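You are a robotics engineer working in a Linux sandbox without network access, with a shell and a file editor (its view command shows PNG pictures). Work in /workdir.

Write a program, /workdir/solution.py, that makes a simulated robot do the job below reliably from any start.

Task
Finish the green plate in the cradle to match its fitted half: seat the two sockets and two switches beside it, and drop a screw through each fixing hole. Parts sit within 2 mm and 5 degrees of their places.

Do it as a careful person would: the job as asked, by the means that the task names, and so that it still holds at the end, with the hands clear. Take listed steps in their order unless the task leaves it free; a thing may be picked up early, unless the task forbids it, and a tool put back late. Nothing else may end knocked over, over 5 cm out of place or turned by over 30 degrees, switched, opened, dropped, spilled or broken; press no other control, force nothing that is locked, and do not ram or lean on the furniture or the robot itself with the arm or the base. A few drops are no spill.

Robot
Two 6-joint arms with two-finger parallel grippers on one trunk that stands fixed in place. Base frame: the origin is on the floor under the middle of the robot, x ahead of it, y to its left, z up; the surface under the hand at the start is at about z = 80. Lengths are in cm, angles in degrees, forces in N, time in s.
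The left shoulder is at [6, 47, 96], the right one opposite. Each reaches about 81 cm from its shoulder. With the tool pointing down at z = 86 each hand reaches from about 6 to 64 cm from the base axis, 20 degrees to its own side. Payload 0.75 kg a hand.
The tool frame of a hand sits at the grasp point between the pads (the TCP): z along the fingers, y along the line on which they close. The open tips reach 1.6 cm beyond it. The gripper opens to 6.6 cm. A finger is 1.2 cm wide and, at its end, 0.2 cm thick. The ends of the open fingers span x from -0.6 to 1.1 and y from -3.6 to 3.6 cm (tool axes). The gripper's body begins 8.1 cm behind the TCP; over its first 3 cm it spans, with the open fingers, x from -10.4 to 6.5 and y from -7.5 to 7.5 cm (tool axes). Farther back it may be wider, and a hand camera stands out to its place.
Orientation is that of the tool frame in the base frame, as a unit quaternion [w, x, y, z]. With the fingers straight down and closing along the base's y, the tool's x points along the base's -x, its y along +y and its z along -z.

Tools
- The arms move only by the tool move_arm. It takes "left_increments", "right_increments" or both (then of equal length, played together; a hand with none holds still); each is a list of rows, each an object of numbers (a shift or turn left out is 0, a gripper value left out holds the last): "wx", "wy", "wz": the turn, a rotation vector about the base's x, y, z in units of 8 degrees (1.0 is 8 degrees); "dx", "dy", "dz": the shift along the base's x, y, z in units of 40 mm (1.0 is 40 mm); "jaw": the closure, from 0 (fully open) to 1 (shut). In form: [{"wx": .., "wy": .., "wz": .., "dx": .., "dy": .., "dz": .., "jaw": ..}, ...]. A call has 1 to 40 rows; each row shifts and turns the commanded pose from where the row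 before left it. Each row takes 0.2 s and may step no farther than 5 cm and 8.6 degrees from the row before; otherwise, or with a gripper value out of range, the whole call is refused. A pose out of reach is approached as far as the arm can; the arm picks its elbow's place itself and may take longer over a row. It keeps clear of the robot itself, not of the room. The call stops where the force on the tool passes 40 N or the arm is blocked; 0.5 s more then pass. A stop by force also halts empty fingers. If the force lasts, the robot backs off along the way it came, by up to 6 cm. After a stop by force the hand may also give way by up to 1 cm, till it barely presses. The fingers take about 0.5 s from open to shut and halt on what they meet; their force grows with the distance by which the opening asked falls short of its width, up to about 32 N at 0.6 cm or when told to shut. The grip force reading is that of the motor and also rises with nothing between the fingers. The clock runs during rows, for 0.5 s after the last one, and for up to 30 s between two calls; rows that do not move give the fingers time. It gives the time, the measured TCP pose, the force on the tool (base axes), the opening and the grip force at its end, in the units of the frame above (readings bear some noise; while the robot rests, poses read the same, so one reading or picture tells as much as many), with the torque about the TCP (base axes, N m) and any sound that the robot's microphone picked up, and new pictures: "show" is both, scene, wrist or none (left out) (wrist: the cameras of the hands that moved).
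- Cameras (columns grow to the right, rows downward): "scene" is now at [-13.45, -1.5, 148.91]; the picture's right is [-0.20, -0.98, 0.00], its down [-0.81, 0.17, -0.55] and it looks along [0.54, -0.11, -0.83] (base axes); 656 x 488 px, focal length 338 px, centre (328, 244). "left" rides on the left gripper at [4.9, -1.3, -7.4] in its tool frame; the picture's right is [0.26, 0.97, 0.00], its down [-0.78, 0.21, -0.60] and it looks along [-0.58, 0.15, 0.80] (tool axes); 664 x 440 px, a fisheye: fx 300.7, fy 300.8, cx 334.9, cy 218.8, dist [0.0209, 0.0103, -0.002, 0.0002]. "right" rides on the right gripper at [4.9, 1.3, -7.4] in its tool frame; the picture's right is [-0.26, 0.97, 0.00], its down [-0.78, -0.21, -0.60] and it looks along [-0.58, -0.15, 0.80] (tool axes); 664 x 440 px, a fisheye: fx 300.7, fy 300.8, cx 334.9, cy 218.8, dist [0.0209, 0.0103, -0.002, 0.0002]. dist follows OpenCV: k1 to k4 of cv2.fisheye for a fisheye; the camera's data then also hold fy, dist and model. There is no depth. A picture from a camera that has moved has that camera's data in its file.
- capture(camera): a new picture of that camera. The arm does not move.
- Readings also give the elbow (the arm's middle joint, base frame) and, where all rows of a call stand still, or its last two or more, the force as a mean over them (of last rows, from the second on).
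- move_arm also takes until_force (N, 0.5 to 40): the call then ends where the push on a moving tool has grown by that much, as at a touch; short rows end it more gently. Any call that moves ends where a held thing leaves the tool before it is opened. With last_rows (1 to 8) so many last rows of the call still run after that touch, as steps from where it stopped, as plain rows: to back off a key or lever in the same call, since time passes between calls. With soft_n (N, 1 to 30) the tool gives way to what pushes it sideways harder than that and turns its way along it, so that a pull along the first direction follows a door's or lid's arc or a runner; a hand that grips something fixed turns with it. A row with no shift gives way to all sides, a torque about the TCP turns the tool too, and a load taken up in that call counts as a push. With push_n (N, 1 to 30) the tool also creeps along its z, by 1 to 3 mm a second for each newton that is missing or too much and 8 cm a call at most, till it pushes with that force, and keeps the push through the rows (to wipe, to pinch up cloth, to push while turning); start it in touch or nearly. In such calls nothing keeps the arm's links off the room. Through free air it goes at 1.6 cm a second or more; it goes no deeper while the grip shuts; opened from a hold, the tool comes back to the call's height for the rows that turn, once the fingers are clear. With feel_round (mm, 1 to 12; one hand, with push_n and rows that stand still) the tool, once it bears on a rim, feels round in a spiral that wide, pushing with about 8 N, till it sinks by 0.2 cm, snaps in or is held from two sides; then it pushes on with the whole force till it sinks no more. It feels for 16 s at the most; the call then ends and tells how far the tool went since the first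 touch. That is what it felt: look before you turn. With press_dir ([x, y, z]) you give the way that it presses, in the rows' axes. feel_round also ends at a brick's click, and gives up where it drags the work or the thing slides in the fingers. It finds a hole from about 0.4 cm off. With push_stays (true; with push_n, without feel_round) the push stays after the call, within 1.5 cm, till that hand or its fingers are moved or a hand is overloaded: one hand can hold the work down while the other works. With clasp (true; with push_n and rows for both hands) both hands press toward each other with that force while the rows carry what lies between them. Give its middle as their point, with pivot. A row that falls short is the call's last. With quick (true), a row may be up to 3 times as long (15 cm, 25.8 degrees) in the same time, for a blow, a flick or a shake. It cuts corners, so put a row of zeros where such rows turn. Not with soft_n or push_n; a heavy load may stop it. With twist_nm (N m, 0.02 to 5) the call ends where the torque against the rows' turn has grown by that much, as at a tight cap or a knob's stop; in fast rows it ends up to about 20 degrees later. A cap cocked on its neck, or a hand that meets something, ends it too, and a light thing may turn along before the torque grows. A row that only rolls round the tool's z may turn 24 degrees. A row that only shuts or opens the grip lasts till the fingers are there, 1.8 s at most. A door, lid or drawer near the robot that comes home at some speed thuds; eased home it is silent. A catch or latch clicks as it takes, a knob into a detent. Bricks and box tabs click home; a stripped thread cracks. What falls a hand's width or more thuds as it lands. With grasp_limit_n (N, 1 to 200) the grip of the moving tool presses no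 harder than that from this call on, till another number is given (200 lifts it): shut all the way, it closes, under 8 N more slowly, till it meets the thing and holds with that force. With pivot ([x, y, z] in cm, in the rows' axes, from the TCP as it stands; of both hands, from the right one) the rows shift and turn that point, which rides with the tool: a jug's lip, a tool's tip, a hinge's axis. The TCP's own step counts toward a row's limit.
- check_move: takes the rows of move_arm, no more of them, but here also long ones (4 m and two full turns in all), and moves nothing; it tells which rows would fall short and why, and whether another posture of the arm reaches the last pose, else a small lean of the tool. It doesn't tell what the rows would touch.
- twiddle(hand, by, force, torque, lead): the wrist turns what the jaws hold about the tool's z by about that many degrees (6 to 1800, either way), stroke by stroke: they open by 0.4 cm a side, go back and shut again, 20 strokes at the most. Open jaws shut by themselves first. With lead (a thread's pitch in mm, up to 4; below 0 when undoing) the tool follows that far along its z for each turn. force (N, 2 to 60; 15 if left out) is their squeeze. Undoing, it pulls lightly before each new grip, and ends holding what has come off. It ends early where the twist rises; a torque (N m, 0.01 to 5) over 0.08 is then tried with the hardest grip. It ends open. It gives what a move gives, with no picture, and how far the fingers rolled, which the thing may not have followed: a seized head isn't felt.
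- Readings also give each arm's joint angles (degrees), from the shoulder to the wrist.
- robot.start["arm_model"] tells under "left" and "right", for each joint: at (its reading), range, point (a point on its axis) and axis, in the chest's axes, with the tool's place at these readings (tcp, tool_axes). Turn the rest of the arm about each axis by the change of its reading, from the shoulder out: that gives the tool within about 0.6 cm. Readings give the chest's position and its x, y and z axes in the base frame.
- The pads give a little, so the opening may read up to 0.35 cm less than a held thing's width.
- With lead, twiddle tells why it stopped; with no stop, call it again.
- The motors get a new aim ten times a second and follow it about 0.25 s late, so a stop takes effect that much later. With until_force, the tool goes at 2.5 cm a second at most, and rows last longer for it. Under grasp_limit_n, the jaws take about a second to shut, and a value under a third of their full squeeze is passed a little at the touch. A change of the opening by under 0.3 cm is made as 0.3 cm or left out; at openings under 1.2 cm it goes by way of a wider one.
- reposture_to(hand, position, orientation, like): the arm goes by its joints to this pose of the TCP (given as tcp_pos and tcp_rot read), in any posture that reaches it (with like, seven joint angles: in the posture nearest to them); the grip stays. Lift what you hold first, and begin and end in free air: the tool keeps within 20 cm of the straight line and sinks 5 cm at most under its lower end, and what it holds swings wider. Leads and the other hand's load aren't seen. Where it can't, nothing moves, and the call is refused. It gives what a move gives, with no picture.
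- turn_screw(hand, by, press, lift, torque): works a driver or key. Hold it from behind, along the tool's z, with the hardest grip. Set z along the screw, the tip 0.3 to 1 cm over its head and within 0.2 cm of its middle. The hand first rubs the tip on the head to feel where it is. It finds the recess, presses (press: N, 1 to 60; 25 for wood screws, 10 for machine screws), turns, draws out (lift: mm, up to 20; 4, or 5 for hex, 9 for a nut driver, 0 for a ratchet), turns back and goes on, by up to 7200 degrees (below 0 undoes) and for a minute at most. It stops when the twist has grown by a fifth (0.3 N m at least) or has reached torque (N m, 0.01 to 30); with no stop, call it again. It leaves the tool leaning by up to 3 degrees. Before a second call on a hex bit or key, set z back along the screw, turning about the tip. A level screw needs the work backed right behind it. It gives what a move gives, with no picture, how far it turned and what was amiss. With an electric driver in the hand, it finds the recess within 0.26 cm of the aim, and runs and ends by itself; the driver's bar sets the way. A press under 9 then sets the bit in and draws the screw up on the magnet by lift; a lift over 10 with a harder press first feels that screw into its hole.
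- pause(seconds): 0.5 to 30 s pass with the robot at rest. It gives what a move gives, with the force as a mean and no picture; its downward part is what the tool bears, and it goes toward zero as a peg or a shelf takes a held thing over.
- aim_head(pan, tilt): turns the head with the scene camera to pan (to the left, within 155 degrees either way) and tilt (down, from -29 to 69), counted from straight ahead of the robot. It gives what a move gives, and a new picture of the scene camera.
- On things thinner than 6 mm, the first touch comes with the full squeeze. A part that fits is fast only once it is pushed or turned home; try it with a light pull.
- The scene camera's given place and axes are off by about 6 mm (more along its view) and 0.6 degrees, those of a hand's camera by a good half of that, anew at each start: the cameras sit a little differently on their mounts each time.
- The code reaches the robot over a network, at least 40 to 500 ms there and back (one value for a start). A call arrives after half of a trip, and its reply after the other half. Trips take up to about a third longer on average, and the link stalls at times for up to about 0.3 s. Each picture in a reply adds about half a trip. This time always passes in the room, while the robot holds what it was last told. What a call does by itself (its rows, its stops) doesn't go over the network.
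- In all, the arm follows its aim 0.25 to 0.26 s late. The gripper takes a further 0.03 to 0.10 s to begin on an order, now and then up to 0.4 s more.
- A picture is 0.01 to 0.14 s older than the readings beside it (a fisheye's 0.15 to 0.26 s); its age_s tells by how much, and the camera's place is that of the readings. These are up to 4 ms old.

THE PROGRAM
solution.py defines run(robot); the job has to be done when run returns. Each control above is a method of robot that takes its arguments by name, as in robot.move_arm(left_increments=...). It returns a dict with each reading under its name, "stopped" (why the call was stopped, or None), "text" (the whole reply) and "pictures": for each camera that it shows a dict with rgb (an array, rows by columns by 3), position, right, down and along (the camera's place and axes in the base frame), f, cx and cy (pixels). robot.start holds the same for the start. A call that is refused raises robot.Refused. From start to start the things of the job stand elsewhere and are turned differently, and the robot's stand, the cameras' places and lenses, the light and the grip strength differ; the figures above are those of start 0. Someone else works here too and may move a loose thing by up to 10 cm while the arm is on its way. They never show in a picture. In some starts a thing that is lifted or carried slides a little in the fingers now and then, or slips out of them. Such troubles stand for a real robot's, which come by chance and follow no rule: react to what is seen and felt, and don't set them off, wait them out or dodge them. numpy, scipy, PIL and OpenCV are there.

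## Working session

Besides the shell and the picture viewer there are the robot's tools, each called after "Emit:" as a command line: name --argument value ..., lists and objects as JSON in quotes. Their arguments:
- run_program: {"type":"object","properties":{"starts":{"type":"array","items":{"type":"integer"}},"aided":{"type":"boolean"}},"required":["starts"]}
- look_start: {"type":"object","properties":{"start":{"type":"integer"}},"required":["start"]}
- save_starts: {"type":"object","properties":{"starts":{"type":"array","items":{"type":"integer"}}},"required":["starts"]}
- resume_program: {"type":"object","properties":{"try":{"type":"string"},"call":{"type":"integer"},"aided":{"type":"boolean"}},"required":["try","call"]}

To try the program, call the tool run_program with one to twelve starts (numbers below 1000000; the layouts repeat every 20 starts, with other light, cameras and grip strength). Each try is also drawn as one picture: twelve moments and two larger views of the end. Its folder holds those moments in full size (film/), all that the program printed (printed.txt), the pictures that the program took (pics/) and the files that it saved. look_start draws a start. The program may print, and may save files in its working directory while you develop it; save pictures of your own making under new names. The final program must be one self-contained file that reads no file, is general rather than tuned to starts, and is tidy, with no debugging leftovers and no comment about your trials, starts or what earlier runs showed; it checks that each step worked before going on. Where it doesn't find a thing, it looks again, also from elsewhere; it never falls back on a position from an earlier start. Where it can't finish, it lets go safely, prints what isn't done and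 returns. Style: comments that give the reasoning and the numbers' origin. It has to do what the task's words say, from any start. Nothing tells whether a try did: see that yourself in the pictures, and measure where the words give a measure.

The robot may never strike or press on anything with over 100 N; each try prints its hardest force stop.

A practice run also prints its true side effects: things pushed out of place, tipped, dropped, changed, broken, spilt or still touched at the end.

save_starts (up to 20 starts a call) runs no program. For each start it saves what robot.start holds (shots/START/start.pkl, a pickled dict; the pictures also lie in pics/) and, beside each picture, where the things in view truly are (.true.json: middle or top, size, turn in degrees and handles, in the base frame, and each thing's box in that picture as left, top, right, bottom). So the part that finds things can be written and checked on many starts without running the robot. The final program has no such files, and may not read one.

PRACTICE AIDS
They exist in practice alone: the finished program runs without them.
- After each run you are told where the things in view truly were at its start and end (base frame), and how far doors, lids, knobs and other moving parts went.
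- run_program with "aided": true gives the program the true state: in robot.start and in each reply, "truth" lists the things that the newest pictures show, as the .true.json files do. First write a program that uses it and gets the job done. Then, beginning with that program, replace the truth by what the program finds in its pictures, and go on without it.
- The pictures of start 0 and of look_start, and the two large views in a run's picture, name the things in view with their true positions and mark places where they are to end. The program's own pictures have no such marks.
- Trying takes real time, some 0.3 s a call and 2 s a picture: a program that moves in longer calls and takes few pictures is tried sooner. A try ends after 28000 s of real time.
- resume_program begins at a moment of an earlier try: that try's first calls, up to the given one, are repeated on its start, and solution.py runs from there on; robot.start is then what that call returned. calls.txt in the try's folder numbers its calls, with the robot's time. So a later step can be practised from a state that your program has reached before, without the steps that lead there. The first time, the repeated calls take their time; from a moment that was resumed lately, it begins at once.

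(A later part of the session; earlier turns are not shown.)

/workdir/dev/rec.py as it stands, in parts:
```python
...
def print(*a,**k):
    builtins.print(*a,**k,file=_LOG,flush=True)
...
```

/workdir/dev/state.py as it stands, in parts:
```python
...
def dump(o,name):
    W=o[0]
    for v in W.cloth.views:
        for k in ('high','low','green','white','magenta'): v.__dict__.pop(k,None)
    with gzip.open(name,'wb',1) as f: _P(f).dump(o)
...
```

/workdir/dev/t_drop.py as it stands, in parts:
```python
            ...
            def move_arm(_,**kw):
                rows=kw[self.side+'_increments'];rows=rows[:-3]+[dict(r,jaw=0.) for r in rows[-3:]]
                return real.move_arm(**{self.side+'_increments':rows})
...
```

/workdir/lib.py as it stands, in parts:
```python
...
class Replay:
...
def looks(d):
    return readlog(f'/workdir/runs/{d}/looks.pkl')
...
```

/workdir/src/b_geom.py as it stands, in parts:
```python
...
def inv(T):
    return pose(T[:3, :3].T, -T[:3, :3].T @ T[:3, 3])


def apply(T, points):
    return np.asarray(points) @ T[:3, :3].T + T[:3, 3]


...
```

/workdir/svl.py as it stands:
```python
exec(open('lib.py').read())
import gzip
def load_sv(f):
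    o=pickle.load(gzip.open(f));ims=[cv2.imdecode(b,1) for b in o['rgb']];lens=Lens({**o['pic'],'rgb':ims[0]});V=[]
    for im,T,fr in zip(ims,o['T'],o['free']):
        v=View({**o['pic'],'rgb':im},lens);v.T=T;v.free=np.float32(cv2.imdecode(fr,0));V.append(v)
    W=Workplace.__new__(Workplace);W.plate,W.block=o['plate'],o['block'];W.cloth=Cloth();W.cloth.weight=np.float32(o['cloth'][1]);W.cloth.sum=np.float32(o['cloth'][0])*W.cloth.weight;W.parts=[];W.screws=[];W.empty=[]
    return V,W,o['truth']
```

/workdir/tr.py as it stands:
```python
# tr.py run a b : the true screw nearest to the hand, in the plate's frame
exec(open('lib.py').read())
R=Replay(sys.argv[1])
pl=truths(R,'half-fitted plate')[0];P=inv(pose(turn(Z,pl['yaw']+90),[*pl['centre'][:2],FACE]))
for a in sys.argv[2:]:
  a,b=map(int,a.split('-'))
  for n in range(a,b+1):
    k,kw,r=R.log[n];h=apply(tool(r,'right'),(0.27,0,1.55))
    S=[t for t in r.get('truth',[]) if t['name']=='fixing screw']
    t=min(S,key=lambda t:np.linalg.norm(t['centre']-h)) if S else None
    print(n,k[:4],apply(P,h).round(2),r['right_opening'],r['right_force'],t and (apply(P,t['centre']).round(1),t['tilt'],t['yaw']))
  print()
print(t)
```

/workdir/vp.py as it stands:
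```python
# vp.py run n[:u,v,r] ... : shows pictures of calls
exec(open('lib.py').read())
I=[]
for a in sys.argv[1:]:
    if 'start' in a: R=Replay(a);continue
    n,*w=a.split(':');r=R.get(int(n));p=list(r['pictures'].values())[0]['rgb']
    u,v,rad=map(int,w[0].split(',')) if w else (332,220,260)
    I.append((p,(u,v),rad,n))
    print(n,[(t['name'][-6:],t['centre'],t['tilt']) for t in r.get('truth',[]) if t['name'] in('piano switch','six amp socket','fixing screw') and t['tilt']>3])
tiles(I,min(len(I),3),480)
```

```bash
cd /workdir && sed -i "s/    k,kw,r=R.log\[n\];h=/    k,kw,r=R.log[n]\n    if 'right_tcp_rot' not in r: r={**R.log[n-1][2],**r}\n    h=/" tr.py && python3 tr.py 030_start144 341-352 453-487 520-532 558-572; python3 vp.py 030_start144 453:330,190,70 520:330,190,70 558:330,190,70 475:330,170,90 532:330,170,90 571:330,170,90 >/dev/null
```

```text
341 capt [ -1.17 -11.9    2.32] 0.44 [-1.1, 0.5, -3.3] (array([ -1.2, -11.8,   2.2]), 14, -23.0)
342 move [-2.51 -8.31  2.48] 0.44 [-0.3, -2.2, -1.7] (array([-2.5, -8.3,  2.2]), 14, -15.0)
343 capt [-2.51 -8.31  2.48] 0.44 [-0.3, -2.2, -1.7] (array([-2.5, -8.3,  2.2]), 14, -15.0)
344 move [-2.4  -8.17  1.82] 0.44 [4.1, 3.6, 0.3] (array([-2.4, -8.1,  1.6]), 14, -16.0)
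345 move [-2.55 -8.27  1.65] 0.44 [3.0, 2.4, -1.2] (array([-2.5, -8.2,  1.4]), 14, -16.0)
346 move [-2.49 -8.37  1.19] 0.44 [4.1, -0.4, -1.1] (array([-2.5, -8.4,  1. ]), 14, -16.0)
347 move [-2.38 -8.26  1.1 ] 0.44 [-0.4, -1.3, 1.1] (array([-2.4, -8.3,  0.9]), 14, -16.0)
348 move [-2.34 -8.24  1.09] 0.44 [1.9, 1.7, 1.2] (array([-2.3, -8.2,  0.9]), 16, -16.0)
349 move [-2.38 -8.25  2.06] 0.44 [4.3, 3.2, -2.7] (array([-2.4, -8.2,  1.9]), 16, -16.0)
350 move [-2.59 -8.31  1.67] 0.44 [-0.5, 1.1, -1.4] (array([-2.6, -8.3,  1.5]), 16, -16.0)
351 move [-2.42 -8.25  1.11] 0.44 [-2.4, -2.4, -0.4] (array([-2.4, -8.3,  0.9]), 17, -16.0)
352 move [-2.24 -8.18  1.08] 0.44 [-0.5, -1.0, -0.7] (array([-2.3, -8.2,  0.9]), 18, -15.0)

453 capt [ -0.63 -11.61   2.82] 0.44 [-1.4, -0.5, -0.3] (array([ -1. , -11.7,   2.2]), 7, -170.0)
454 move [  2.75 -11.57   2.81] 0.44 [0.4, 0.4, -0.5] (array([  2.2, -11.7,   2.4]), 25, -173.0)
455 capt [  2.75 -11.57   2.81] 0.44 [0.4, 0.4, -0.5] (array([  2.2, -11.7,   2.4]), 25, -173.0)
456 move [  2.79 -11.48   1.94] 0.44 [3.9, 2.2, -0.7] (array([  2.3, -11.6,   1.5]), 25, -173.0)
457 move [  2.61 -11.68   1.91] 0.44 [-0.8, -1.0, -2.1] (array([  2.1, -11.8,   1.4]), 25, -173.0)
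458 move [  2.52 -11.59   1.82] 0.44 [0.4, 0.3, -1.0] (array([  2. , -11.7,   1.4]), 25, -173.0)
459 move [  2.44 -11.62   1.83] 0.44 [-2.5, -1.0, -0.4] (array([  1.9, -11.8,   1.4]), 25, -173.0)
460 move [  2.59 -11.48   1.35] 0.44 [-5.0, -1.5, -0.5] (array([  2.1, -11.7,   0.9]), 25, -173.0)
461 move [  2.67 -11.58   1.31] 0.44 [-1.6, -1.3, 1.7] (array([  2.1, -11.7,   0.9]), 28, -173.0)
462 move [  2.73 -11.54   2.25] 0.44 [1.3, 2.2, 0.4] (array([  2.2, -11.7,   1.8]), 28, -173.0)
463 move [  2.71 -11.56   1.89] 0.44 [1.7, 0.6, 0.3] (array([  2.1, -11.7,   1.4]), 28, -173.0)
464 move [  2.61 -11.6    1.88] 0.44 [2.0, 1.2, -2.2] (array([  2. , -11.8,   1.4]), 28, -173.0)
465 move [  2.67 -11.6    1.31] 0.44 [4.0, 1.8, 0.6] (array([  2.1, -11.7,   0.9]), 28, -173.0)
466 move [  2.71 -11.57   1.18] 0.44 [-0.4, -0.4, 0.1] (array([  2.1, -11.8,   0.8]), 36, -174.0)
467 move [  2.77 -11.52   1.08] 0.44 [3.6, 1.9, 2.0] (array([  2.1, -11.8,   0.8]), 42, -176.0)
468 move [  2.67 -11.51   0.97] 0.44 [-0.6, 1.1, 2.6] (array([  1.9, -11.8,   0.7]), 46, -177.0)
469 move [  2.64 -11.61   0.87] 0.44 [-5.6, -3.9, 0.3] (array([  1.8, -11.9,   0.7]), 51, -179.0)
470 move [  2.62 -11.58   0.76] 0.44 [-3.8, -0.8, 0.3] (array([  1.8, -11.9,   0.6]), 57, 179.0)
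471 move [  2.7  -11.55   0.76] 0.44 [-0.8, -1.2, 0.7] (array([  1.9, -11.9,   0.6]), 57, 179.0)
472 move [  2.66 -11.56   0.76] 0.44 [3.8, 1.8, -1.8] (array([  1.8, -11.9,   0.6]), 57, 179.0)
473 move [  2.6  -11.56   0.78] 1.64 [0.3, 1.4, -2.4] (array([  1.8, -11.9,   0.2]), 85, 132.0)
474 move [  2.66 -11.5    3.33] 1.64 [0.3, 2.1, -1.5] (array([  1.8, -11.9,   0.2]), 85, 132.0)
475 capt [  2.66 -11.5    3.33] 1.64 [0.3, 2.1, -1.5] (array([  1.8, -11.9,   0.2]), 85, 132.0)
476 move [  2.46 -11.71   2.5 ] 0.0 [1.0, -0.4, -0.7] (array([  1.8, -11.9,   0.2]), 85, 132.0)
477 move [  2.33 -11.71   1.86] 0.0 [-1.6, -1.2, -0.5] (array([  1.8, -11.9,   0.2]), 85, 132.0)
478 move [  2.33 -11.72   1.61] 0.0 [-3.9, -1.9, -0.5] (array([  1.8, -11.9,   0.2]), 85, 132.0)
479 move [  2.35 -11.69   1.25] 0.0 [-2.9, -1.6, -2.5] (array([  1.8, -11.9,   0.2]), 85, 132.0)
480 move [  2.34 -11.66   0.82] 0.0 [0.9, 0.2, -2.1] (array([  1.8, -11.9,   0.2]), 85, 132.0)
481 move [  2.45 -11.63   0.64] 0.0 [1.7, -0.8, 1.8] (array([  1.8, -11.9,   0.2]), 90, 114.0)
482 move [  2.47 -11.63   0.65] 0.0 [-2.7, -1.2, 3.8] (array([  1.8, -11.9,   0.2]), 90, 114.0)
483 move [  2.47 -11.6    0.64] 0.0 [-1.1, 0.7, 4.2] (array([  1.8, -11.9,   0.2]), 89, 116.0)
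484 move [  2.42 -11.63   0.64] 0.0 [-1.1, -0.1, 0.3] (array([  1.8, -11.9,   0.2]), 85, 131.0)
485 move [  2.54 -11.56   0.64] 2.99 [6.9, 3.6, -1.2] (array([  1.8, -11.9,   0.2]), 85, 132.0)
486 move [  2.7  -11.48   2.98] 2.99 [4.7, 3.1, -1.1] (array([  1.8, -11.9,   0.2]), 85, 132.0)
487 capt [  2.7  -11.48   2.98] 2.99 [4.7, 3.1, -1.1] (array([  1.8, -11.9,   0.2]), 85, 132.0)

520 capt [ -1.09 -11.8    2.86] 0.44 [-0.4, -2.3, -2.0] (array([ -1.3, -11.8,   2.2]), 11, 131.0)
521 move [ -2.15 -11.76   3.08] 0.44 [-0.4, -1.3, -1.3] (array([ -2.5, -11.8,   2.4]), 24, 131.0)
522 capt [ -2.15 -11.76   3.08] 0.44 [-0.4, -1.3, -1.3] (array([ -2.5, -11.8,   2.4]), 24, 131.0)
523 move [ -2.   -11.87   2.26] 0.44 [6.1, 1.6, 0.3] (array([ -2.3, -11.9,   1.6]), 23, 130.0)
524 move [ -2.36 -11.62   2.2 ] 0.44 [2.7, 1.5, -0.7] (array([ -2.7, -11.7,   1.5]), 24, 130.0)
525 move [ -2.23 -11.8    2.26] 0.44 [1.7, 0.0, -0.8] (array([ -2.6, -11.9,   1.6]), 23, 131.0)
526 move [ -2.33 -11.81   1.56] 0.44 [-0.9, -1.0, 0.1] (array([ -2.7, -11.9,   0.9]), 23, 131.0)
527 move [ -2.18 -11.67   1.28] 0.44 [-2.6, -0.8, 0.3] (array([ -2.6, -11.8,   0.7]), 30, 130.0)
528 move [ -2.2  -11.73   0.87] 0.44 [2.2, 0.0, -0.6] (array([ -2.7, -11.9,   0.4]), 41, 127.0)
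529 move [ -2.2  -11.73   0.87] 0.44 [1.5, -0.3, -1.9] (array([ -2.7, -11.9,   0.4]), 41, 127.0)
530 move [ -2.22 -11.63   0.88] 1.64 [0.2, 2.4, -1.4] (array([ -3.2, -11.8,  -0. ]), 66, 122.0)
531 move [ -2.1  -11.55   3.34] 1.64 [4.5, 4.0, -1.4] (array([ -3.2, -11.8,  -0. ]), 66, 122.0)
532 capt [ -2.1  -11.55   3.34] 1.64 [4.5, 4.0, -1.4] (array([ -3.2, -11.8,  -0. ]), 66, 122.0)

558 capt [ -0.64 -11.64   2.65] 0.44 [-1.0, -1.7, -1.4] (array([ -1.1, -11.8,   2.1]), 8, 161.0)
559 move [-2.14 -8.13  2.75] 0.44 [-3.5, -1.2, -0.8] (array([-2.7, -8.4,  2.2]), 24, 164.0)
560 capt [-2.14 -8.13  2.75] 0.44 [-3.5, -1.2, -0.8] (array([-2.7, -8.4,  2.2]), 24, 164.0)
561 move [-1.89 -8.16  2.07] 0.44 [2.6, 1.9, -0.3] (array([-2.4, -8.4,  1.6]), 23, 164.0)
562 move [-1.95 -8.11  2.03] 0.44 [2.6, 2.3, -0.7] (array([-2.5, -8.3,  1.6]), 24, 164.0)
563 move [-2.   -8.08  1.35] 0.44 [-2.0, -1.1, -0.2] (array([-2.5, -8.3,  0.9]), 24, 164.0)
564 move [-1.77 -7.96  1.25] 0.44 [-5.3, -3.1, 1.9] (array([-2.4, -8.3,  0.8]), 33, 162.0)
565 move [-1.7  -7.91  1.17] 0.44 [-1.1, -0.1, 2.3] (array([-2.4, -8.2,  0.8]), 37, 161.0)
566 move [-1.76 -7.9   1.05] 0.44 [-0.1, 0.8, 2.4] (array([-2.5, -8.2,  0.7]), 40, 160.0)
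567 move [-1.95 -8.05  0.74] 0.44 [-1.6, -1.9, -0.7] (array([-2.7, -8.4,  0.4]), 41, 159.0)
568 move [-1.95 -8.05  0.74] 0.44 [-1.7, -1.3, 0.2] (array([-2.7, -8.4,  0.4]), 41, 159.0)
569 move [-1.91 -8.01  0.75] 1.64 [-0.5, 1.0, 0.0] (array([-3.2, -8.4, -0. ]), 65, -147.0)
570 move [-2.01 -8.1   3.15] 1.64 [-5.6, -1.9, -2.3] (array([-3.2, -8.4, -0. ]), 65, -147.0)
571 capt [-2.01 -8.1   3.15] 1.64 [-5.6, -1.9, -2.3] (array([-3.2, -8.4, -0. ]), 65, -147.0)
572 move [-2.04 -8.25  2.5 ] 0.0 [2.0, -0.2, -1.2] (array([-3.2, -8.4, -0. ]), 65, -147.0)

{'name': 'fixing screw', 'centre': [34.6, -28.4, 83.3], 'size': [0.6, 0.6, 1.8], 'yaw': -147.0, 'tilt': 65, 'foot_top_z': [82.6, 84.0]}
```

View /workdir/m.png

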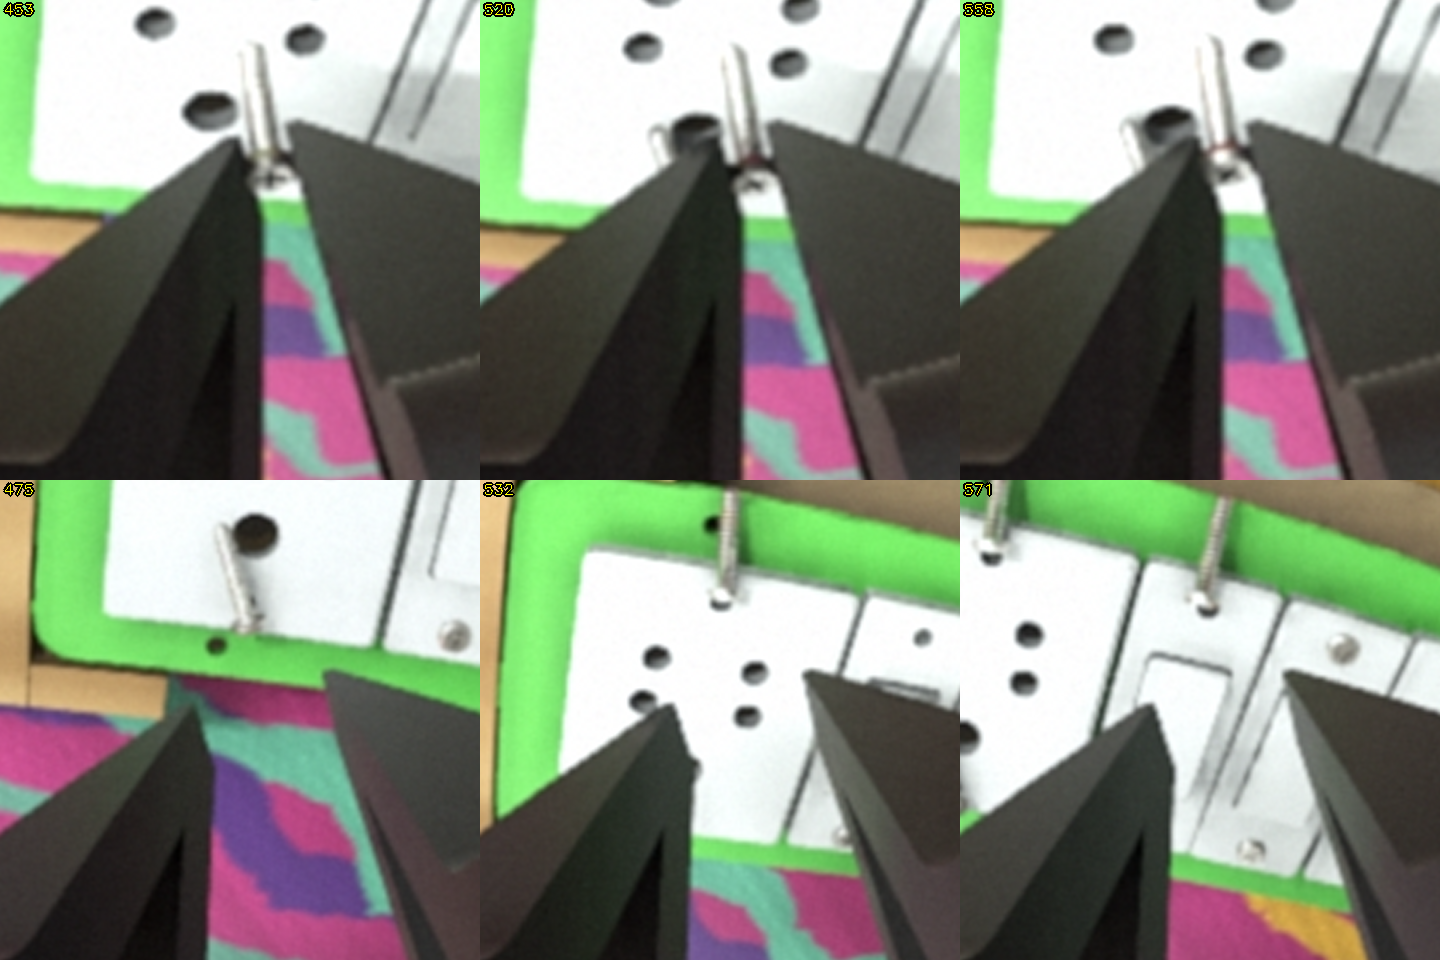

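```bash
cd /workdir && grep -c "(2.6, False)\|(1.0, False)" runs/0[12]*/log.txt | grep -v ":0"; grep -h -A3 "(2.6, False)\|(1.0, False)" runs/0[12]*/log.txt | grep -v "look\|settle" | head -20; echo; grep -h "  gripped 0\.[012]" runs/0[12]*/log.txt | wc -l;  grep -h "  gripped 0\.4" runs/0[12]*/log.txt | wc -l
cat > solution.py <<'E'
import numpy as np
from scipy.spatial.transform import Rotation
def run(robot):
    def show(tag,r):
        S=[t for t in r.get('truth',[]) if t['name']=='fixing screw' and np.linalg.norm(np.subtract(t['centre'][:2],(33.6,-42.9)))<3]
        print(tag,r['right_tcp_pos'],r['right_opening'],r['right_force'],[(t['centre'],t['tilt'],t['yaw']) for t in S],(r['stopped'] or '')[:20])
    def piv(r):
        q=r['right_tcp_rot'];return (Rotation.from_quat([*q[1:],q[0]]).apply((.45,0,1.06))).tolist()
    r=robot.start
    r=robot.move_arm(right_increments=[dict(dz=.05,jaw=1)]*4);show('pull',r)
    for w in (1,-1,-1,1):
        r=robot.move_arm(right_increments=[dict(wz=.8*w,jaw=1)]*5,pivot=piv(r));show('twist',r)
    for d in ((1,0),(-1,0),(-1,0),(1,0),(0,1),(0,-1),(0,-1),(0,1)):
        r=robot.move_arm(right_increments=[dict(dx=.06*d[0],dy=.06*d[1],jaw=1)]*4);show(d,r)
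    r=robot.move_arm(right_increments=[dict(dz=.05,jaw=1)]*6);show('pull',r)
E
```

```text
runs/021_start67/log.txt:1
runs/021_start69/log.txt:1
runs/022_start91/log.txt:1
grasp [ 37.56 -45.38  80.28] True cost 152 (1.0, False) axis [-1.    0.   -0.09] room 0.66
  seen 0.58 [-0.24 -0.21  0.  ]
--
grasp [ 38.79 -37.17  80.28] True cost 144 (1.0, False) axis [-1.    0.   -0.09] room 0.79
  seen 0.73 [ 0.   -0.03  0.  ]
--
grasp [ 44.37 -41.3   80.28] True cost 213 (2.6, False) axis [-0.   -1.    0.09] room 0.39
  seen 0.63 [0.03 0.   0.  ]

25
176
```

Emit:
resume_program --try "030_start138" --call 314 --aided true

```text
start 138: the program ran to its end; ended at 786 s after 14 calls; force stops 0; side effects: none; picture: runs/031_start138/film.png
truly, at the start (base frame, cm): six amp socket middle [51.7, 10.0, 81.0], turned -131.0 degrees; fixing screw middle [25.9, -21.8, 80.2], turned 176.0 degrees; fixing screw middle [28.0, -34.3, 80.2], turned -29.0 degrees; piano switch middle [28.1, 23.3, 81.2], turned 45.0 degrees; fixing screw middle [31.1, -33.9, 80.9], turned -99.0 degrees; piano switch middle [40.0, 21.6, 81.2], turned -106.0 degrees; fixing screw middle [43.4, -37.8, 80.9], turned 89.0 degrees; fixing screw middle [41.6, -41.2, 80.9], turned -8.0 degrees; six amp socket middle [35.9, 12.7, 81.0], turned -137.0 degrees; fixing screw middle [33.6, -42.9, 81.8], turned 162.0 degrees; half-fitted plate middle [37.8, -15.0, 82.4], turned -90.0 degrees; cover plate middle [56.8, -33.4, 80.1], turned 164.0 degrees; upturned back box middle [75.1, -2.7, 82.3], turned -143.0 degrees
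truly, at the end (base frame, cm): six amp socket middle [37.7, -26.7, 82.3], turned -90.0 degrees; fixing screw middle [25.9, -21.8, 80.2], turned 176.0 degrees; fixing screw middle [28.0, -34.3, 80.2], turned -29.0 degrees; piano switch middle [37.8, -20.9, 82.5], turned 90.0 degrees; fixing screw middle [31.1, -33.9, 80.9], turned -99.0 degrees; piano switch middle [37.7, -23.2, 82.5], turned -90.0 degrees; fixing screw middle [43.4, -37.8, 80.9], turned 89.0 degrees; fixing screw middle [41.6, -41.2, 80.9], turned -8.0 degrees; six amp socket middle [37.7, -17.4, 82.3], turned -90.0 degrees; fixing screw middle [33.6, -42.9, 81.8], turned 167.0 degrees; cover plate middle [56.8, -33.4, 80.1], turned 164.0 degrees; half-fitted plate middle [37.8, -15.0, 82.4], turned -90.0 degrees; cover plate middle [73.5, -38.2, 84.7], turned -127.0 degrees; narrow varnished back box middle [73.5, -38.2, 82.3], turned -127.0 degrees
truly, parts that move: fan regulator knob turns from 0 (shut) to 240 (open) degrees: 0 at the start, 0 to 0 on the way, 0 at the end; red fan regulator board second rocker turns from -8 (shut) to 8 (open) degrees: -8 at the start, -8 to -8 on the way, -8 at the end
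pull [33.33, -43.38, 83.89] 0.44 [6.4, 1.2, -16.3] [([33.6, -42.9, 81.8], 2, 165.0)] 
twist [33.58, -43.41, 84.52] 0.0 [1.0, 1.6, 2.0] [([33.6, -42.9, 81.8], 0, 166.0)] stopped in row 5 (ri
twist [33.72, -43.57, 84.59] 0.0 [3.3, -1.4, -0.4] [([33.6, -42.9, 81.8], 0, 166.0)] 
twist [33.23, -43.71, 84.47] 0.0 [-7.3, -4.6, 1.2] [([33.6, -42.9, 81.8], 0, 166.0)] 
twist [33.68, -43.41, 84.44] 0.0 [7.6, 2.2, -3.0] [([33.6, -42.9, 81.8], 0, 166.0)] 
(1, 0) [34.16, -43.44, 84.42] 0.0 [-7.4, -0.2, 0.8] [([33.6, -42.9, 81.8], 0, 166.0)] 
(-1, 0) [33.77, -43.54, 84.49] 0.0 [8.6, -0.9, -4.2] [([33.6, -42.9, 81.8], 0, 166.0)] 
(-1, 0) [32.8, -43.57, 84.52] 0.0 [7.8, -0.7, -3.7] [([33.6, -42.9, 81.8], 0, 166.0)] 
(1, 0) [33.15, -43.43, 84.38] 0.0 [-7.5, 0.8, 2.0] [([33.6, -42.9, 81.8], 0, 167.0)] 
(0, 1) [33.29, -42.69, 84.42] 0.0 [-6.6, -3.5, 0.6] [([33.6, -42.9, 81.8], 0, 167.0)] 
(0, -1) [33.42, -43.36, 84.42] 0.0 [0.3, 1.7, -1.6] [([33.6, -42.9, 81.8], 0, 165.0)] 
(0, -1) [33.61, -44.32, 84.43] 0.0 [4.1, 2.9, -3.8] [([33.6, -42.9, 81.8], 0, 167.0)] 
(0, 1) [33.49, -43.63, 84.44] 0.0 [-0.8, -1.5, -1.3] [([33.6, -42.9, 81.8], 0, 167.0)] 
pull [33.1, -43.7, 85.2] 0.0 [-1.1, -1.3, -7.2] [([33.6, -42.9, 81.8], 0, 167.0)]
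```

```bash
cd /workdir && python3 - <<'E'
s=open('solution.py').read()
s=s[:s.index("    r=robot.move_arm(right_increments=[dict(dz=.05,jaw=1)]*4)")]+'''
    for a in (.05,.1):
      for d in ((0,1),(0,-1),(0,-1),(0,1),(-1,0),(1,0),(1,0),(-1,0)):
        r=robot.move_arm(right_increments=[dict(dx=a*d[0]*.7,dy=a*d[1]*1.5,jaw=1)]*4);show(d,r)
    r=robot.move_arm(right_increments=[dict(dz=.05,jaw=1)]*10);show('pull',r)
'''
open('solution.py','w').write(s)
E
python3 vp.py 030_start138 310:336,100,30 320:345,75,20 322:356,78,20 324:351,78,20 >/dev/null
```

```text
(no output)
```

Emit:
resume_program --try "030_start138" --call 314 --aided true

```text
start 138: the program ran to its end; ended at 789 s after 17 calls; force stops 0; side effects: none; picture: runs/032_start138/film.png
truly, at the start (base frame, cm): six amp socket middle [51.7, 10.0, 81.0], turned -131.0 degrees; fixing screw middle [25.9, -21.8, 80.2], turned 176.0 degrees; fixing screw middle [28.0, -34.3, 80.2], turned -29.0 degrees; piano switch middle [28.1, 23.3, 81.2], turned 45.0 degrees; fixing screw middle [31.1, -33.9, 80.9], turned -99.0 degrees; piano switch middle [40.0, 21.6, 81.2], turned -106.0 degrees; fixing screw middle [43.4, -37.8, 80.9], turned 89.0 degrees; fixing screw middle [41.6, -41.2, 80.9], turned -8.0 degrees; six amp socket middle [35.9, 12.7, 81.0], turned -137.0 degrees; fixing screw middle [33.6, -42.9, 81.8], turned 162.0 degrees; half-fitted plate middle [37.8, -15.0, 82.4], turned -90.0 degrees; cover plate middle [56.8, -33.4, 80.1], turned 164.0 degrees; upturned back box middle [75.1, -2.7, 82.3], turned -143.0 degrees
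truly, at the end (base frame, cm): six amp socket middle [37.7, -26.7, 82.3], turned -90.0 degrees; fixing screw middle [28.0, -34.3, 80.2], turned -29.0 degrees; piano switch middle [37.8, -20.9, 82.5], turned 90.0 degrees; fixing screw middle [31.1, -33.9, 80.9], turned -99.0 degrees; piano switch middle [37.7, -23.2, 82.5], turned -90.0 degrees; six amp socket middle [37.7, -17.4, 82.3], turned -90.0 degrees; fixing screw middle [25.0, -47.5, 80.2], turned -115.0 degrees; cover plate middle [56.8, -33.4, 80.1], turned 164.0 degrees; half-fitted plate middle [37.8, -15.0, 82.4], turned -90.0 degrees; cover plate middle [73.5, -38.2, 84.7], turned -127.0 degrees; narrow varnished back box middle [73.5, -38.2, 82.3], turned -127.0 degrees
(0, 1) [33.72, -43.36, 83.78] 0.44 [-3.4, -10.7, 1.7] [([33.6, -42.9, 81.8], 1, 162.0)] 
(0, -1) [33.72, -43.39, 83.73] 0.48 [0.4, 1.9, -0.2] [([33.6, -42.9, 81.8], 0, 157.0)] 
(0, -1) [33.96, -43.52, 83.78] 0.44 [8.8, 10.1, -1.1] [([33.6, -42.9, 81.9], 4, 157.0)] 
(0, 1) [33.78, -43.45, 83.79] 0.48 [1.9, 0.3, 0.3] [([33.6, -42.9, 81.9], 2, 157.0)] 
(-1, 0) [33.45, -43.38, 83.75] 0.48 [10.2, 2.0, -0.5] [([33.6, -42.9, 82.0], 1, 157.0)] 
(1, 0) [33.42, -43.36, 83.72] 0.48 [-6.9, 0.0, 1.2] [([33.6, -42.9, 82.0], 1, 157.0)] 
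(1, 0) [33.87, -43.39, 83.63] 0.48 [-7.0, 0.4, -0.5] [([33.6, -42.9, 82.0], 0, 157.0)] 
(-1, 0) [33.89, -43.42, 83.66] 0.46 [7.7, 0.5, -0.6] [([33.6, -42.9, 82.1], 1, 157.0)] 
(0, 1) [33.54, -42.99, 83.65] 0.48 [-6.3, -17.2, 5.3] [([33.6, -42.7, 82.1], 12, 157.0)] 
(0, -1) [33.86, -43.31, 83.64] 0.46 [7.7, 3.8, -0.8] [([33.6, -42.9, 82.1], 2, 157.0)] 
(0, -1) [34.17, -44.36, 83.77] 0.42 [12.7, 12.2, -6.1] [([33.6, -43.3, 82.0], 34, 160.0)] 
(0, 1) [33.91, -45.78, 83.66] 0.0 [-0.3, 0.9, -1.1] [] stopped in row 1 (ri
(-1, 0) [33.08, -45.9, 83.67] 0.0 [7.4, -0.7, -3.1] [] 
(1, 0) [33.52, -45.79, 83.5] 0.0 [-7.4, 0.7, 1.0] [] 
(1, 0) [34.66, -45.7, 83.54] 0.0 [-7.4, 1.1, 0.3] [] 
(-1, 0) [34.12, -45.79, 83.58] 0.0 [7.8, -0.2, -3.2] [] 
pull [33.48, -45.87, 85.08] 0.0 [-1.6, 1.9, -5.9] []
```

View /workdir/m.png

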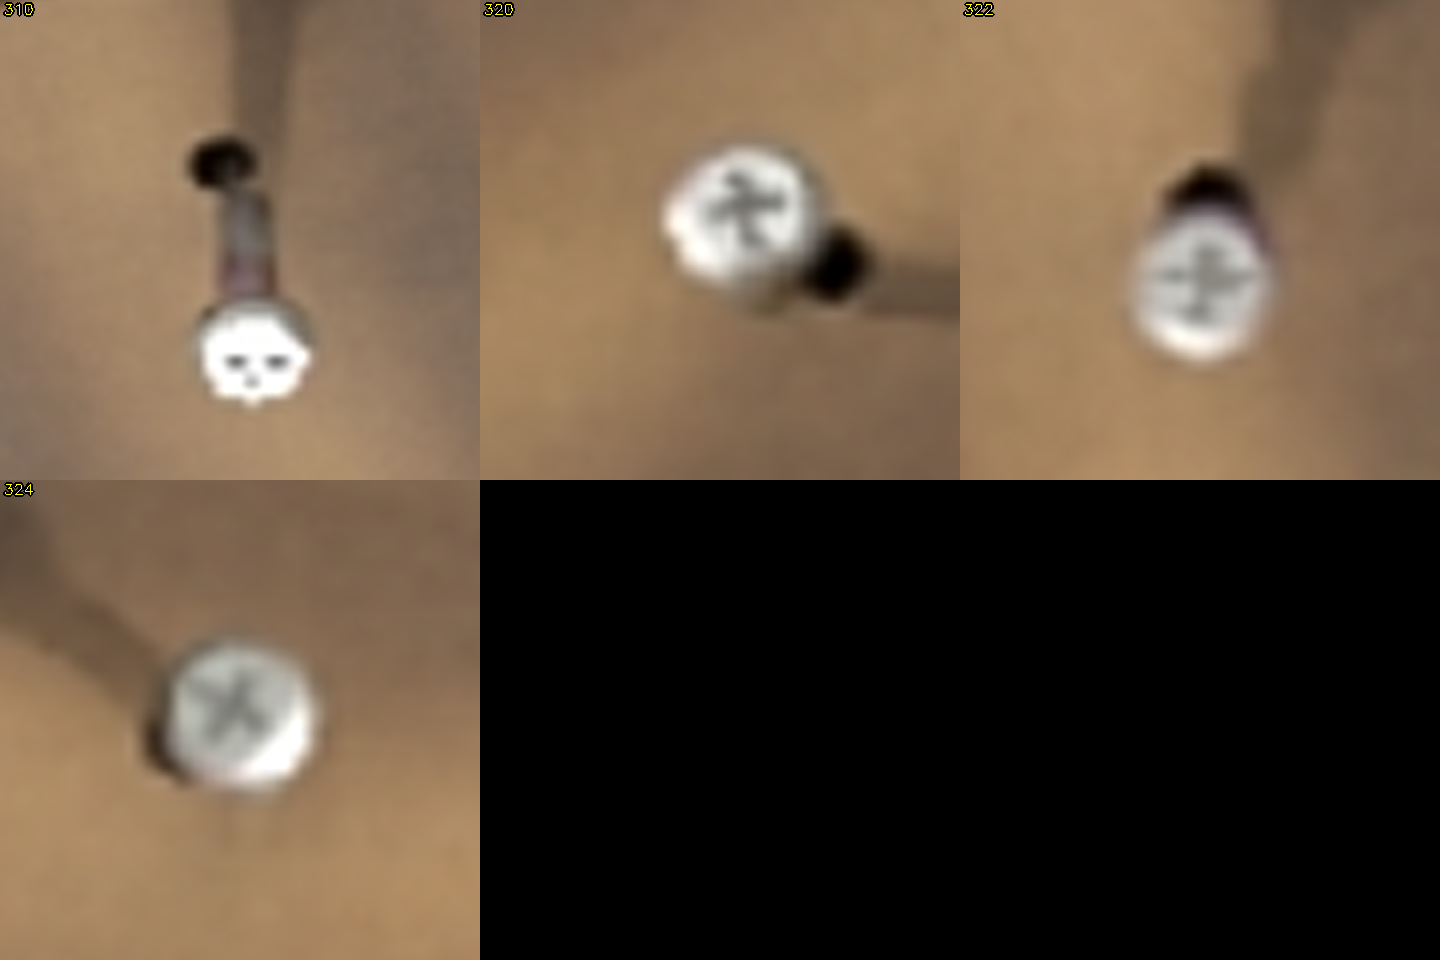

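```bash
cd /workdir && ls -la dev st | head -80; for f in dev/*; do echo "== $f $(wc -l <$f)"; done; grep -l "dump(" *.py dev/*.py; cat t3.py; cat held.py | head -40
```

```text
dev:
total 64
drwxr-xr-x  2 agent agent 4096 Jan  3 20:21 .
drwxr-xr-x 10 agent agent 4096 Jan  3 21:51 ..
-rw-r--r--  1 agent agent 1201 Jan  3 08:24 arm0.py
-rw-r--r--  1 agent agent 1635 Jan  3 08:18 base0.py
-rw-r--r--  1 agent agent  349 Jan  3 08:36 j0.py
-rw-r--r--  1 agent agent 1240 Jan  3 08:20 kin0.py
-rw-r--r--  1 agent agent 1213 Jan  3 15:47 rec.py
-rw-r--r--  1 agent agent 1043 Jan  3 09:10 state.py
-rw-r--r--  1 agent agent 1697 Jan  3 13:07 t_drop.py
-rw-r--r--  1 agent agent 1164 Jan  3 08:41 t_fine.py
-rw-r--r--  1 agent agent 1781 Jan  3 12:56 t_full.py
-rw-r--r--  1 agent agent  151 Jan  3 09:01 t_parts.py
-rw-r--r--  1 agent agent 2331 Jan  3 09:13 t_peck.py
-rw-r--r--  1 agent agent 1237 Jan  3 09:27 t_peck2.py
-rw-r--r--  1 agent agent 1635 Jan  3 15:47 t_row.py
-rw-r--r--  1 agent agent  192 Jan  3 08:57 t_survey.py

st:
total 585432
drwxr-xr-x  5 agent agent     4096 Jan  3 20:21 .
drwxr-xr-x 10 agent agent     4096 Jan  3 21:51 ..
-rw-r--r--  1 agent agent  3384111 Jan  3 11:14 drop_43.pkl
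-rw-r--r--  1 agent agent  7174822 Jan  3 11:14 drop_44.pkl
-rw-r--r--  1 agent agent  5890762 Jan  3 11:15 drop_46.pkl
-rw-r--r--  1 agent agent  1719201 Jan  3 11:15 drop_48.pkl
-rw-r--r--  1 agent agent  3709724 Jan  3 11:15 drop_50.pkl
-rw-r--r--  1 agent agent  5587631 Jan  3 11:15 drop_53.pkl
-rw-r--r--  1 agent agent  5727833 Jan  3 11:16 drop_55.pkl
-rw-r--r--  1 agent agent  7425847 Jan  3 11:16 drop_56.pkl
-rw-r--r--  1 agent agent 12278381 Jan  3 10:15 held_018_start21.pkl
-rw-r--r--  1 agent agent 25666850 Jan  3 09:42 hold21.pkl
-rw-r--r--  1 agent agent 29317929 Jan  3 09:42 hold22.pkl
-rw-r--r--  1 agent agent 26750067 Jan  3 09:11 s20.pkl
-rw-r--r--  1 agent agent 26079973 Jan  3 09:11 s21.pkl
-rw-r--r--  1 agent agent 26329145 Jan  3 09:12 s22.pkl
-rw-r--r--  1 agent agent 26151497 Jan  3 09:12 s23.pkl
-rw-r--r--  1 agent agent 26642152 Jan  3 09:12 s24.pkl
-rw-r--r--  1 agent agent 26067894 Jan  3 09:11 s26.pkl
-rw-r--r--  1 agent agent 26629613 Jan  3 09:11 s28.pkl
-rw-r--r--  1 agent agent 26757100 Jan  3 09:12 s34.pkl
-rw-r--r--  1 agent agent 25666887 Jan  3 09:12 s38.pkl
drwxr-xr-x  2 agent agent     4096 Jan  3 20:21 src_019
drwxr-xr-x  2 agent agent     4096 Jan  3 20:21 src_021
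drwxr-xr-x  2 agent agent     4096 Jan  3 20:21 src_022
-rw-r--r--  1 agent agent  9350516 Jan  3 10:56 sv_018_20_31.pkl
-rw-r--r--  1 agent agent  8743635 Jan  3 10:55 sv_018_21_31.pkl
-rw-r--r--  1 agent agent  9104894 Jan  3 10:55 sv_018_22_31.pkl
-rw-r--r--  1 agent agent  8714508 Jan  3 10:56 sv_018_23_31.pkl
-rw-r--r--  1 agent agent  8461785 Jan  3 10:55 sv_019_40_31.pkl
-rw-r--r--  1 agent agent  8674660 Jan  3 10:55 sv_019_41_31.pkl
-rw-r--r--  1 agent agent  8774705 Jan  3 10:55 sv_019_45_31.pkl
-rw-r--r--  1 agent agent  9156882 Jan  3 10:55 sv_019_49_31.pkl
-rw-r--r--  1 agent agent  8681228 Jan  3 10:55 sv_019_51_31.pkl
-rw-r--r--  1 agent agent  9975633 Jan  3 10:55 sv_019_51_363.pkl
-rw-r--r--  1 agent agent  9786421 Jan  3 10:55 sv_019_51_408.pkl
-rw-r--r--  1 agent agent  8152621 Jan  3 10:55 sv_019_52_31.pkl
-rw-r--r--  1 agent agent  9548252 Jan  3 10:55 sv_019_52_395.pkl
-rw-r--r--  1 agent agent  8165082 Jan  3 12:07 sv_020_43_31.pkl
-rw-r--r--  1 agent agent  8588518 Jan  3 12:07 sv_020_44_31.pkl
-rw-r--r--  1 agent agent  9238711 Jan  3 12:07 sv_020_46_31.pkl
-rw-r--r--  1 agent agent  7957416 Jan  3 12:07 sv_020_48_31.pkl
-rw-r--r--  1 agent agent  8920115 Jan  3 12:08 sv_020_50_31.pkl
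-rw-r--r--  1 agent agent  9030000 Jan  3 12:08 sv_020_53_31.pkl
-rw-r--r--  1 agent agent  8894430 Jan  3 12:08 sv_020_55_31.pkl
-rw-r--r--  1 agent agent  8621740 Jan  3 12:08 sv_020_56_31.pkl
-rw-r--r--  1 agent agent  8495085 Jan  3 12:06 sv_021_61_31.pkl
-rw-r--r--  1 agent agent  8559357 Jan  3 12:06 sv_021_63_31.pkl
-rw-r--r--  1 agent agent  8206645 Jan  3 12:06 sv_021_64_31.pkl
-rw-r--r--  1 agent agent  7593728 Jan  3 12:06 sv_021_67_31.pkl
-rw-r--r--  1 agent agent  8615418 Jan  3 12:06 sv_021_69_31.pkl
-rw-r--r--  1 agent agent  9015923 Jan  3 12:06 sv_021_70_31.pkl
-rw-r--r--  1 agent agent  8175693 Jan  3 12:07 sv_021_77_31.pkl
-rw-r--r--  1 agent agent  9207300 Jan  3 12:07 sv_021_79_31.pkl
== dev/arm0.py 21
== dev/base0.py 29
== dev/j0.py 6
== dev/kin0.py 24
== dev/rec.py 27
== dev/state.py 18
== dev/t_drop.py 28
== dev/t_fine.py 19
== dev/t_full.py 30
== dev/t_parts.py 6
== dev/t_peck.py 50
== dev/t_peck2.py 20
== dev/t_row.py 24
== dev/t_survey.py 5
held.py
hs2.py
sv.py
dev/base0.py
dev/rec.py
dev/state.py
dev/t_fine.py
dev/t_full.py
dev/t_peck.py
exec(open('svl.py').read())
for f in sorted(glob.glob('st/sv_*_3?.pkl'))[int(sys.argv[1])::2]:
    V,W,T=load_sv(f)
    R=Replay('0%s_start%s'%(f.split('_')[1][1:],f.split('_')[2]))
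    W.right=Arm(R,'right');W.left=Arm(R,'left');W.robot=R
    with quiet(): W.block=find_block(V,W.plate)
    t0=time.time()
    S=spot_screws(V,W,apply(W.plate,(-1,-21,0)),28,.35);W.screws=list(S)
    print(f,len(S),'true',len([t for t in T if box_distance(t['at'],W.plate,CRADLE+[0*Z,5*Z])>0]),round(time.time()-t0),'s')
    SW=ScrewWork(W)
    for s in sorted(S,key=lambda screw: screw.lying - screw.head[2] / 10 - min(screw.score, 0.5) * 10):
        d=min(np.linalg.norm(t['at']-s.middle) for t in T)
        W.screws.remove(s)
        o=io.StringIO()
        try:
            with contextlib.redirect_stdout(o): SW.choose_grasp(s)
            g=o.getvalue().strip().split('cost')[1]
        except Trouble as e: g='NO ROOM'
        if d>.25 or s.score<.5 or g=='NO ROOM' or float(g.split()[0])>70: print('   ',int(s.lying),round(s.score,2),apply(inv(W.plate),s.head).round(1),'err',round(d,2),g*int(d<1))
    for t in T:
        if box_distance(t['at'],W.plate,CRADLE+[0*Z,5*Z])>0 and min(np.linalg.norm(t['at']-s.middle) for s in S)>.25: print('    missed',apply(inv(W.plate),t['at']).round(1),t['tilt'])
    del R
exec(open('lib.py').read())
d=sys.argv[1]
_f=fit_held_screw
OUT=[]
def fit_held_screw(views,mount,screw,*a,**k):
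    r=_f(views,mount,screw,*a,**k)
    tr=[t for t in R.truth if t['name']=='fixing screw' and t['centre'][2]>83.3]
    OUT.append(dict(n=R.n,d=d,rgb=[np.uint8(v.rgb) for v in views],T=[v.T for v in views],opening=views[0].opening,mount=mount,before=(screw.head,screw.axis),after=(r.head,r.axis),truth=tr,pic={k:v for k,v in R.start['pictures']['right'].items() if k!='rgb'},plate=J.place.plate,ptruth=truths(R,'half-fitted plate',40)[0]))
    return r
play(d,'dev/t_full.py')
pickle.dump(OUT,open(f'st/held_{d}.pkl','wb'));print(len(OUT))
```

```bash
cd /workdir && cp -r src st/src_030 && cat dev/state.py; nproc; free -g | head -2; ls -d runs/0{20,21,22,30}_* | while read d; do echo -n "$d $(ls $d/rec*.pkl 2>/dev/null | wc -l) $(ls $d/looks.pkl 2>/dev/null| wc -l); "; done; echo; cat src/m_parts.py | sed -n 1,30p
```

```text
import pickle,gzip
class _P(pickle.Pickler):
    def persistent_id(s,o):
        if isinstance(o,type) and globals().get(o.__name__) is o and o.__module__ in (__name__,'builtins','lib','__main__') and not hasattr(__import__('builtins'),o.__name__): return ('class',o.__name__)
        if type(o).__name__ in ('Recorder','Replay'): return ('robot',None)
        if isinstance(o,np.ndarray) and o.dtype==np.float32 and o.ndim==3 and o.shape[2]==3 and o.shape[0]>400: return ('img',cv2.imencode('.png',o.astype(np.uint8))[1].tobytes())
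def dump(o,name):
    W=o[0]
    for v in W.cloth.views:
        for k in ('high','low','green','white','magenta'): v.__dict__.pop(k,None)
    with gzip.open(name,'wb',1) as f: _P(f).dump(o)
def load(name,robot):
    class U(pickle.Unpickler):
        def persistent_load(s,p):
            if p[0]=='class': return globals()[p[1]]
            if p[0]=='img': return cv2.imdecode(np.frombuffer(p[1],np.uint8),1).astype(np.float32)
            return robot
    with gzip.open(name,'rb') as f: return U(f).load()
2
               total        used        free      shared  buff/cache   available
Mem:               3           0           3           0           0           3
runs/020_start43 1 0; runs/020_start44 1 0; runs/020_start46 1 0; runs/020_start48 1 0; runs/020_start50 1 0; runs/020_start53 1 0; runs/020_start55 1 0; runs/020_start56 1 0; runs/021_start61 0 1; runs/021_start63 0 1; runs/021_start64 0 1; runs/021_start67 0 1; runs/021_start69 0 1; runs/021_start70 0 1; runs/021_start77 0 1; runs/021_start79 0 1; runs/022_start85 0 1; runs/022_start86 0 1; runs/022_start88 0 1; runs/022_start91 0 1; runs/022_start92 0 1; runs/022_start93 0 1; runs/022_start95 0 1; runs/022_start99 0 1; runs/030_start107 4 1; runs/030_start134 5 1; runs/030_start136 2 1; runs/030_start138 4 1; runs/030_start144 4 1; runs/030_start154 7 1; runs/030_start156 2 1; runs/030_start158 4 1; 


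# ---------------------------------------------------------------- sockets and switches

class PartWork:
    """Seats the parts. Only the right arm reaches the slots, and only with the part held by
    its ends and the hand nearly upright; a part it cannot take so is first brought nearer."""

    def __init__(self, place):
        self.place = place
        self.lost = None                     # where a part fell or was missed
        self.tried = []                      # the places at which parts were to be taken

    def tries(self, part):
        return sum(np.linalg.norm((part.T[:3, 3] - spot)[:2]) < 1.5 for spot in self.tried)

    def find(self):
        """Notes the standing parts that are still wanted, by the head's camera, nearest first."""
        place = self.place
        place.park(place.left)
        place.park(place.right)
        parts = spot_parts(place.overview(apply(place.plate, 12 * Y)), place.plate, apply(place.plate, 15 * Y), 35)
        parts.sort(key=lambda part: np.linalg.norm(part.T[:3, 3] - apply(place.plate, 20 * Y)) / 200 - part.score)
        print("found", [(p.kind, round(float(p.score), 2), p.T[:2, 3].round(1).tolist()) for p in parts])  #DEV
        wanted = [kind for kind, _ in place.empty]
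        place.parts = [part for kind in PART_WIDTH for part in [one for one in parts if one.kind == kind][:wanted.count(kind)]]
        place.parts.sort(key=lambda part: (self.tries(part), np.linalg.norm(part.T[:3, 3] - place.right.chain.shoulder)))

    def nearer_arm(self, point):
        """The right arm as far as it looks straight down, beyond that the nearer one."""
```

```bash
cd /workdir && cat > hd.py <<'E'
# collects the held-screw pictures of runs, with the true tilt when hung plumb
exec(open('lib.py').read())
import re
for d in sys.argv[1:]:
    R=Replay(d);L={l['n']:l for l in looks(d)};out=[];row=[]
    for line in open(f'runs/{d}/log.txt'):
        m=re.match(r'  held (\d+) \[(.*?)\] slant (\S+) lean (\S+) score (\S+)',line)
        if not m: continue
        n=int(m[1]);head=np.array(m[2].split(),float)
        def tr(n):
            h=(L[n]['T']@inv(L[n]['mount']))[:3,3]
            S=[t for t in R.log[n][2]['truth'] if t['name']=='fixing screw']
            return min(S,key=lambda t:np.linalg.norm(t['centre']-h)+2*(t['centre'][2]<84))
        ns=[k for k in (n-4,n-2,n,n+2) if k in L]
        out.append(dict(d=d,n=n,head=head,slant=float(m[3]),lean=float(m[4]),looks={k:L[k] for k in ns},pics={k:R.log[k][2]['pictures']['right'] for k in ns},tilt={k:tr(k)['tilt'] for k in ns}))
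        row.append(f"{n}:{float(m[3]):.0f}/{tr(n)['tilt']}>{tr(n+2)['tilt'] if n+2 in L and -3<float(m[3])<29 else '-'}")
    print(d,' '.join(row));pickle.dump(out,open(f'st/hd_{d}.pkl','wb'))
E
python3 hd.py $(cd runs; ls -d 030_*)
```

```text
030_start107 159:18/1>4 231:18/4>3 258:17/2>3 300:21/2>2 345:20/4>2 372:21/4>3 422:18/4>2 544:-62/102>- 554:-62/95>- 564:-33/32>- 573:11/9>0
030_start134 246:18/4>2 277:19/3>1 300:21/5>1 324:20/2>1 399:101/72>- 408:94/68>- 417:22/5>4 445:20/5>0 489:21/3>1
030_start136 265:18/5>2 293:18/3>3 316:19/5>1 340:19/3>1 363:18/2>2 385:18/2>2 404:16/2>4 429:19/1>1 459:21/1>1
030_start138 335:19/3>1 357:19/3>1 379:19/1>1 401:18/4>2 428:19/3>1 480:18/3>0 521:25/7>2
030_start144 219:17/3>2 243:20/4>1 267:15/3>5 293:12/3>8 314:15/5>5 341:19/14>14 357:30/18>- 366:23/11>8 384:105/18>- 393:29/14>- 410:97/15>- 453:2/7>25 520:7/11>24 558:4/8>24
030_start154 285:19/5>2 320:12/1>7 336:17/8>3 368:20/4>1 441:39/73>- 450:39/72>- 460:39/73>- 469:43/72>- 479:41/73>- 488:43/72>- 515:13/1>7 542:17/1>3 674:20/1>0 886:17/2>3
030_start156 186:15/5>0 212:19/1>1 235:19/3>1 256:18/1>2 280:19/2>1 308:18/3>3 330:19/5>2 357:19/5>2
030_start158 222:18/1>2 240:15/2>2 256:15/1>2 287:18/4>2 316:18/5>2 345:19/3>2 374:18/5>3 425:24/6>2 465:21/6>5
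```

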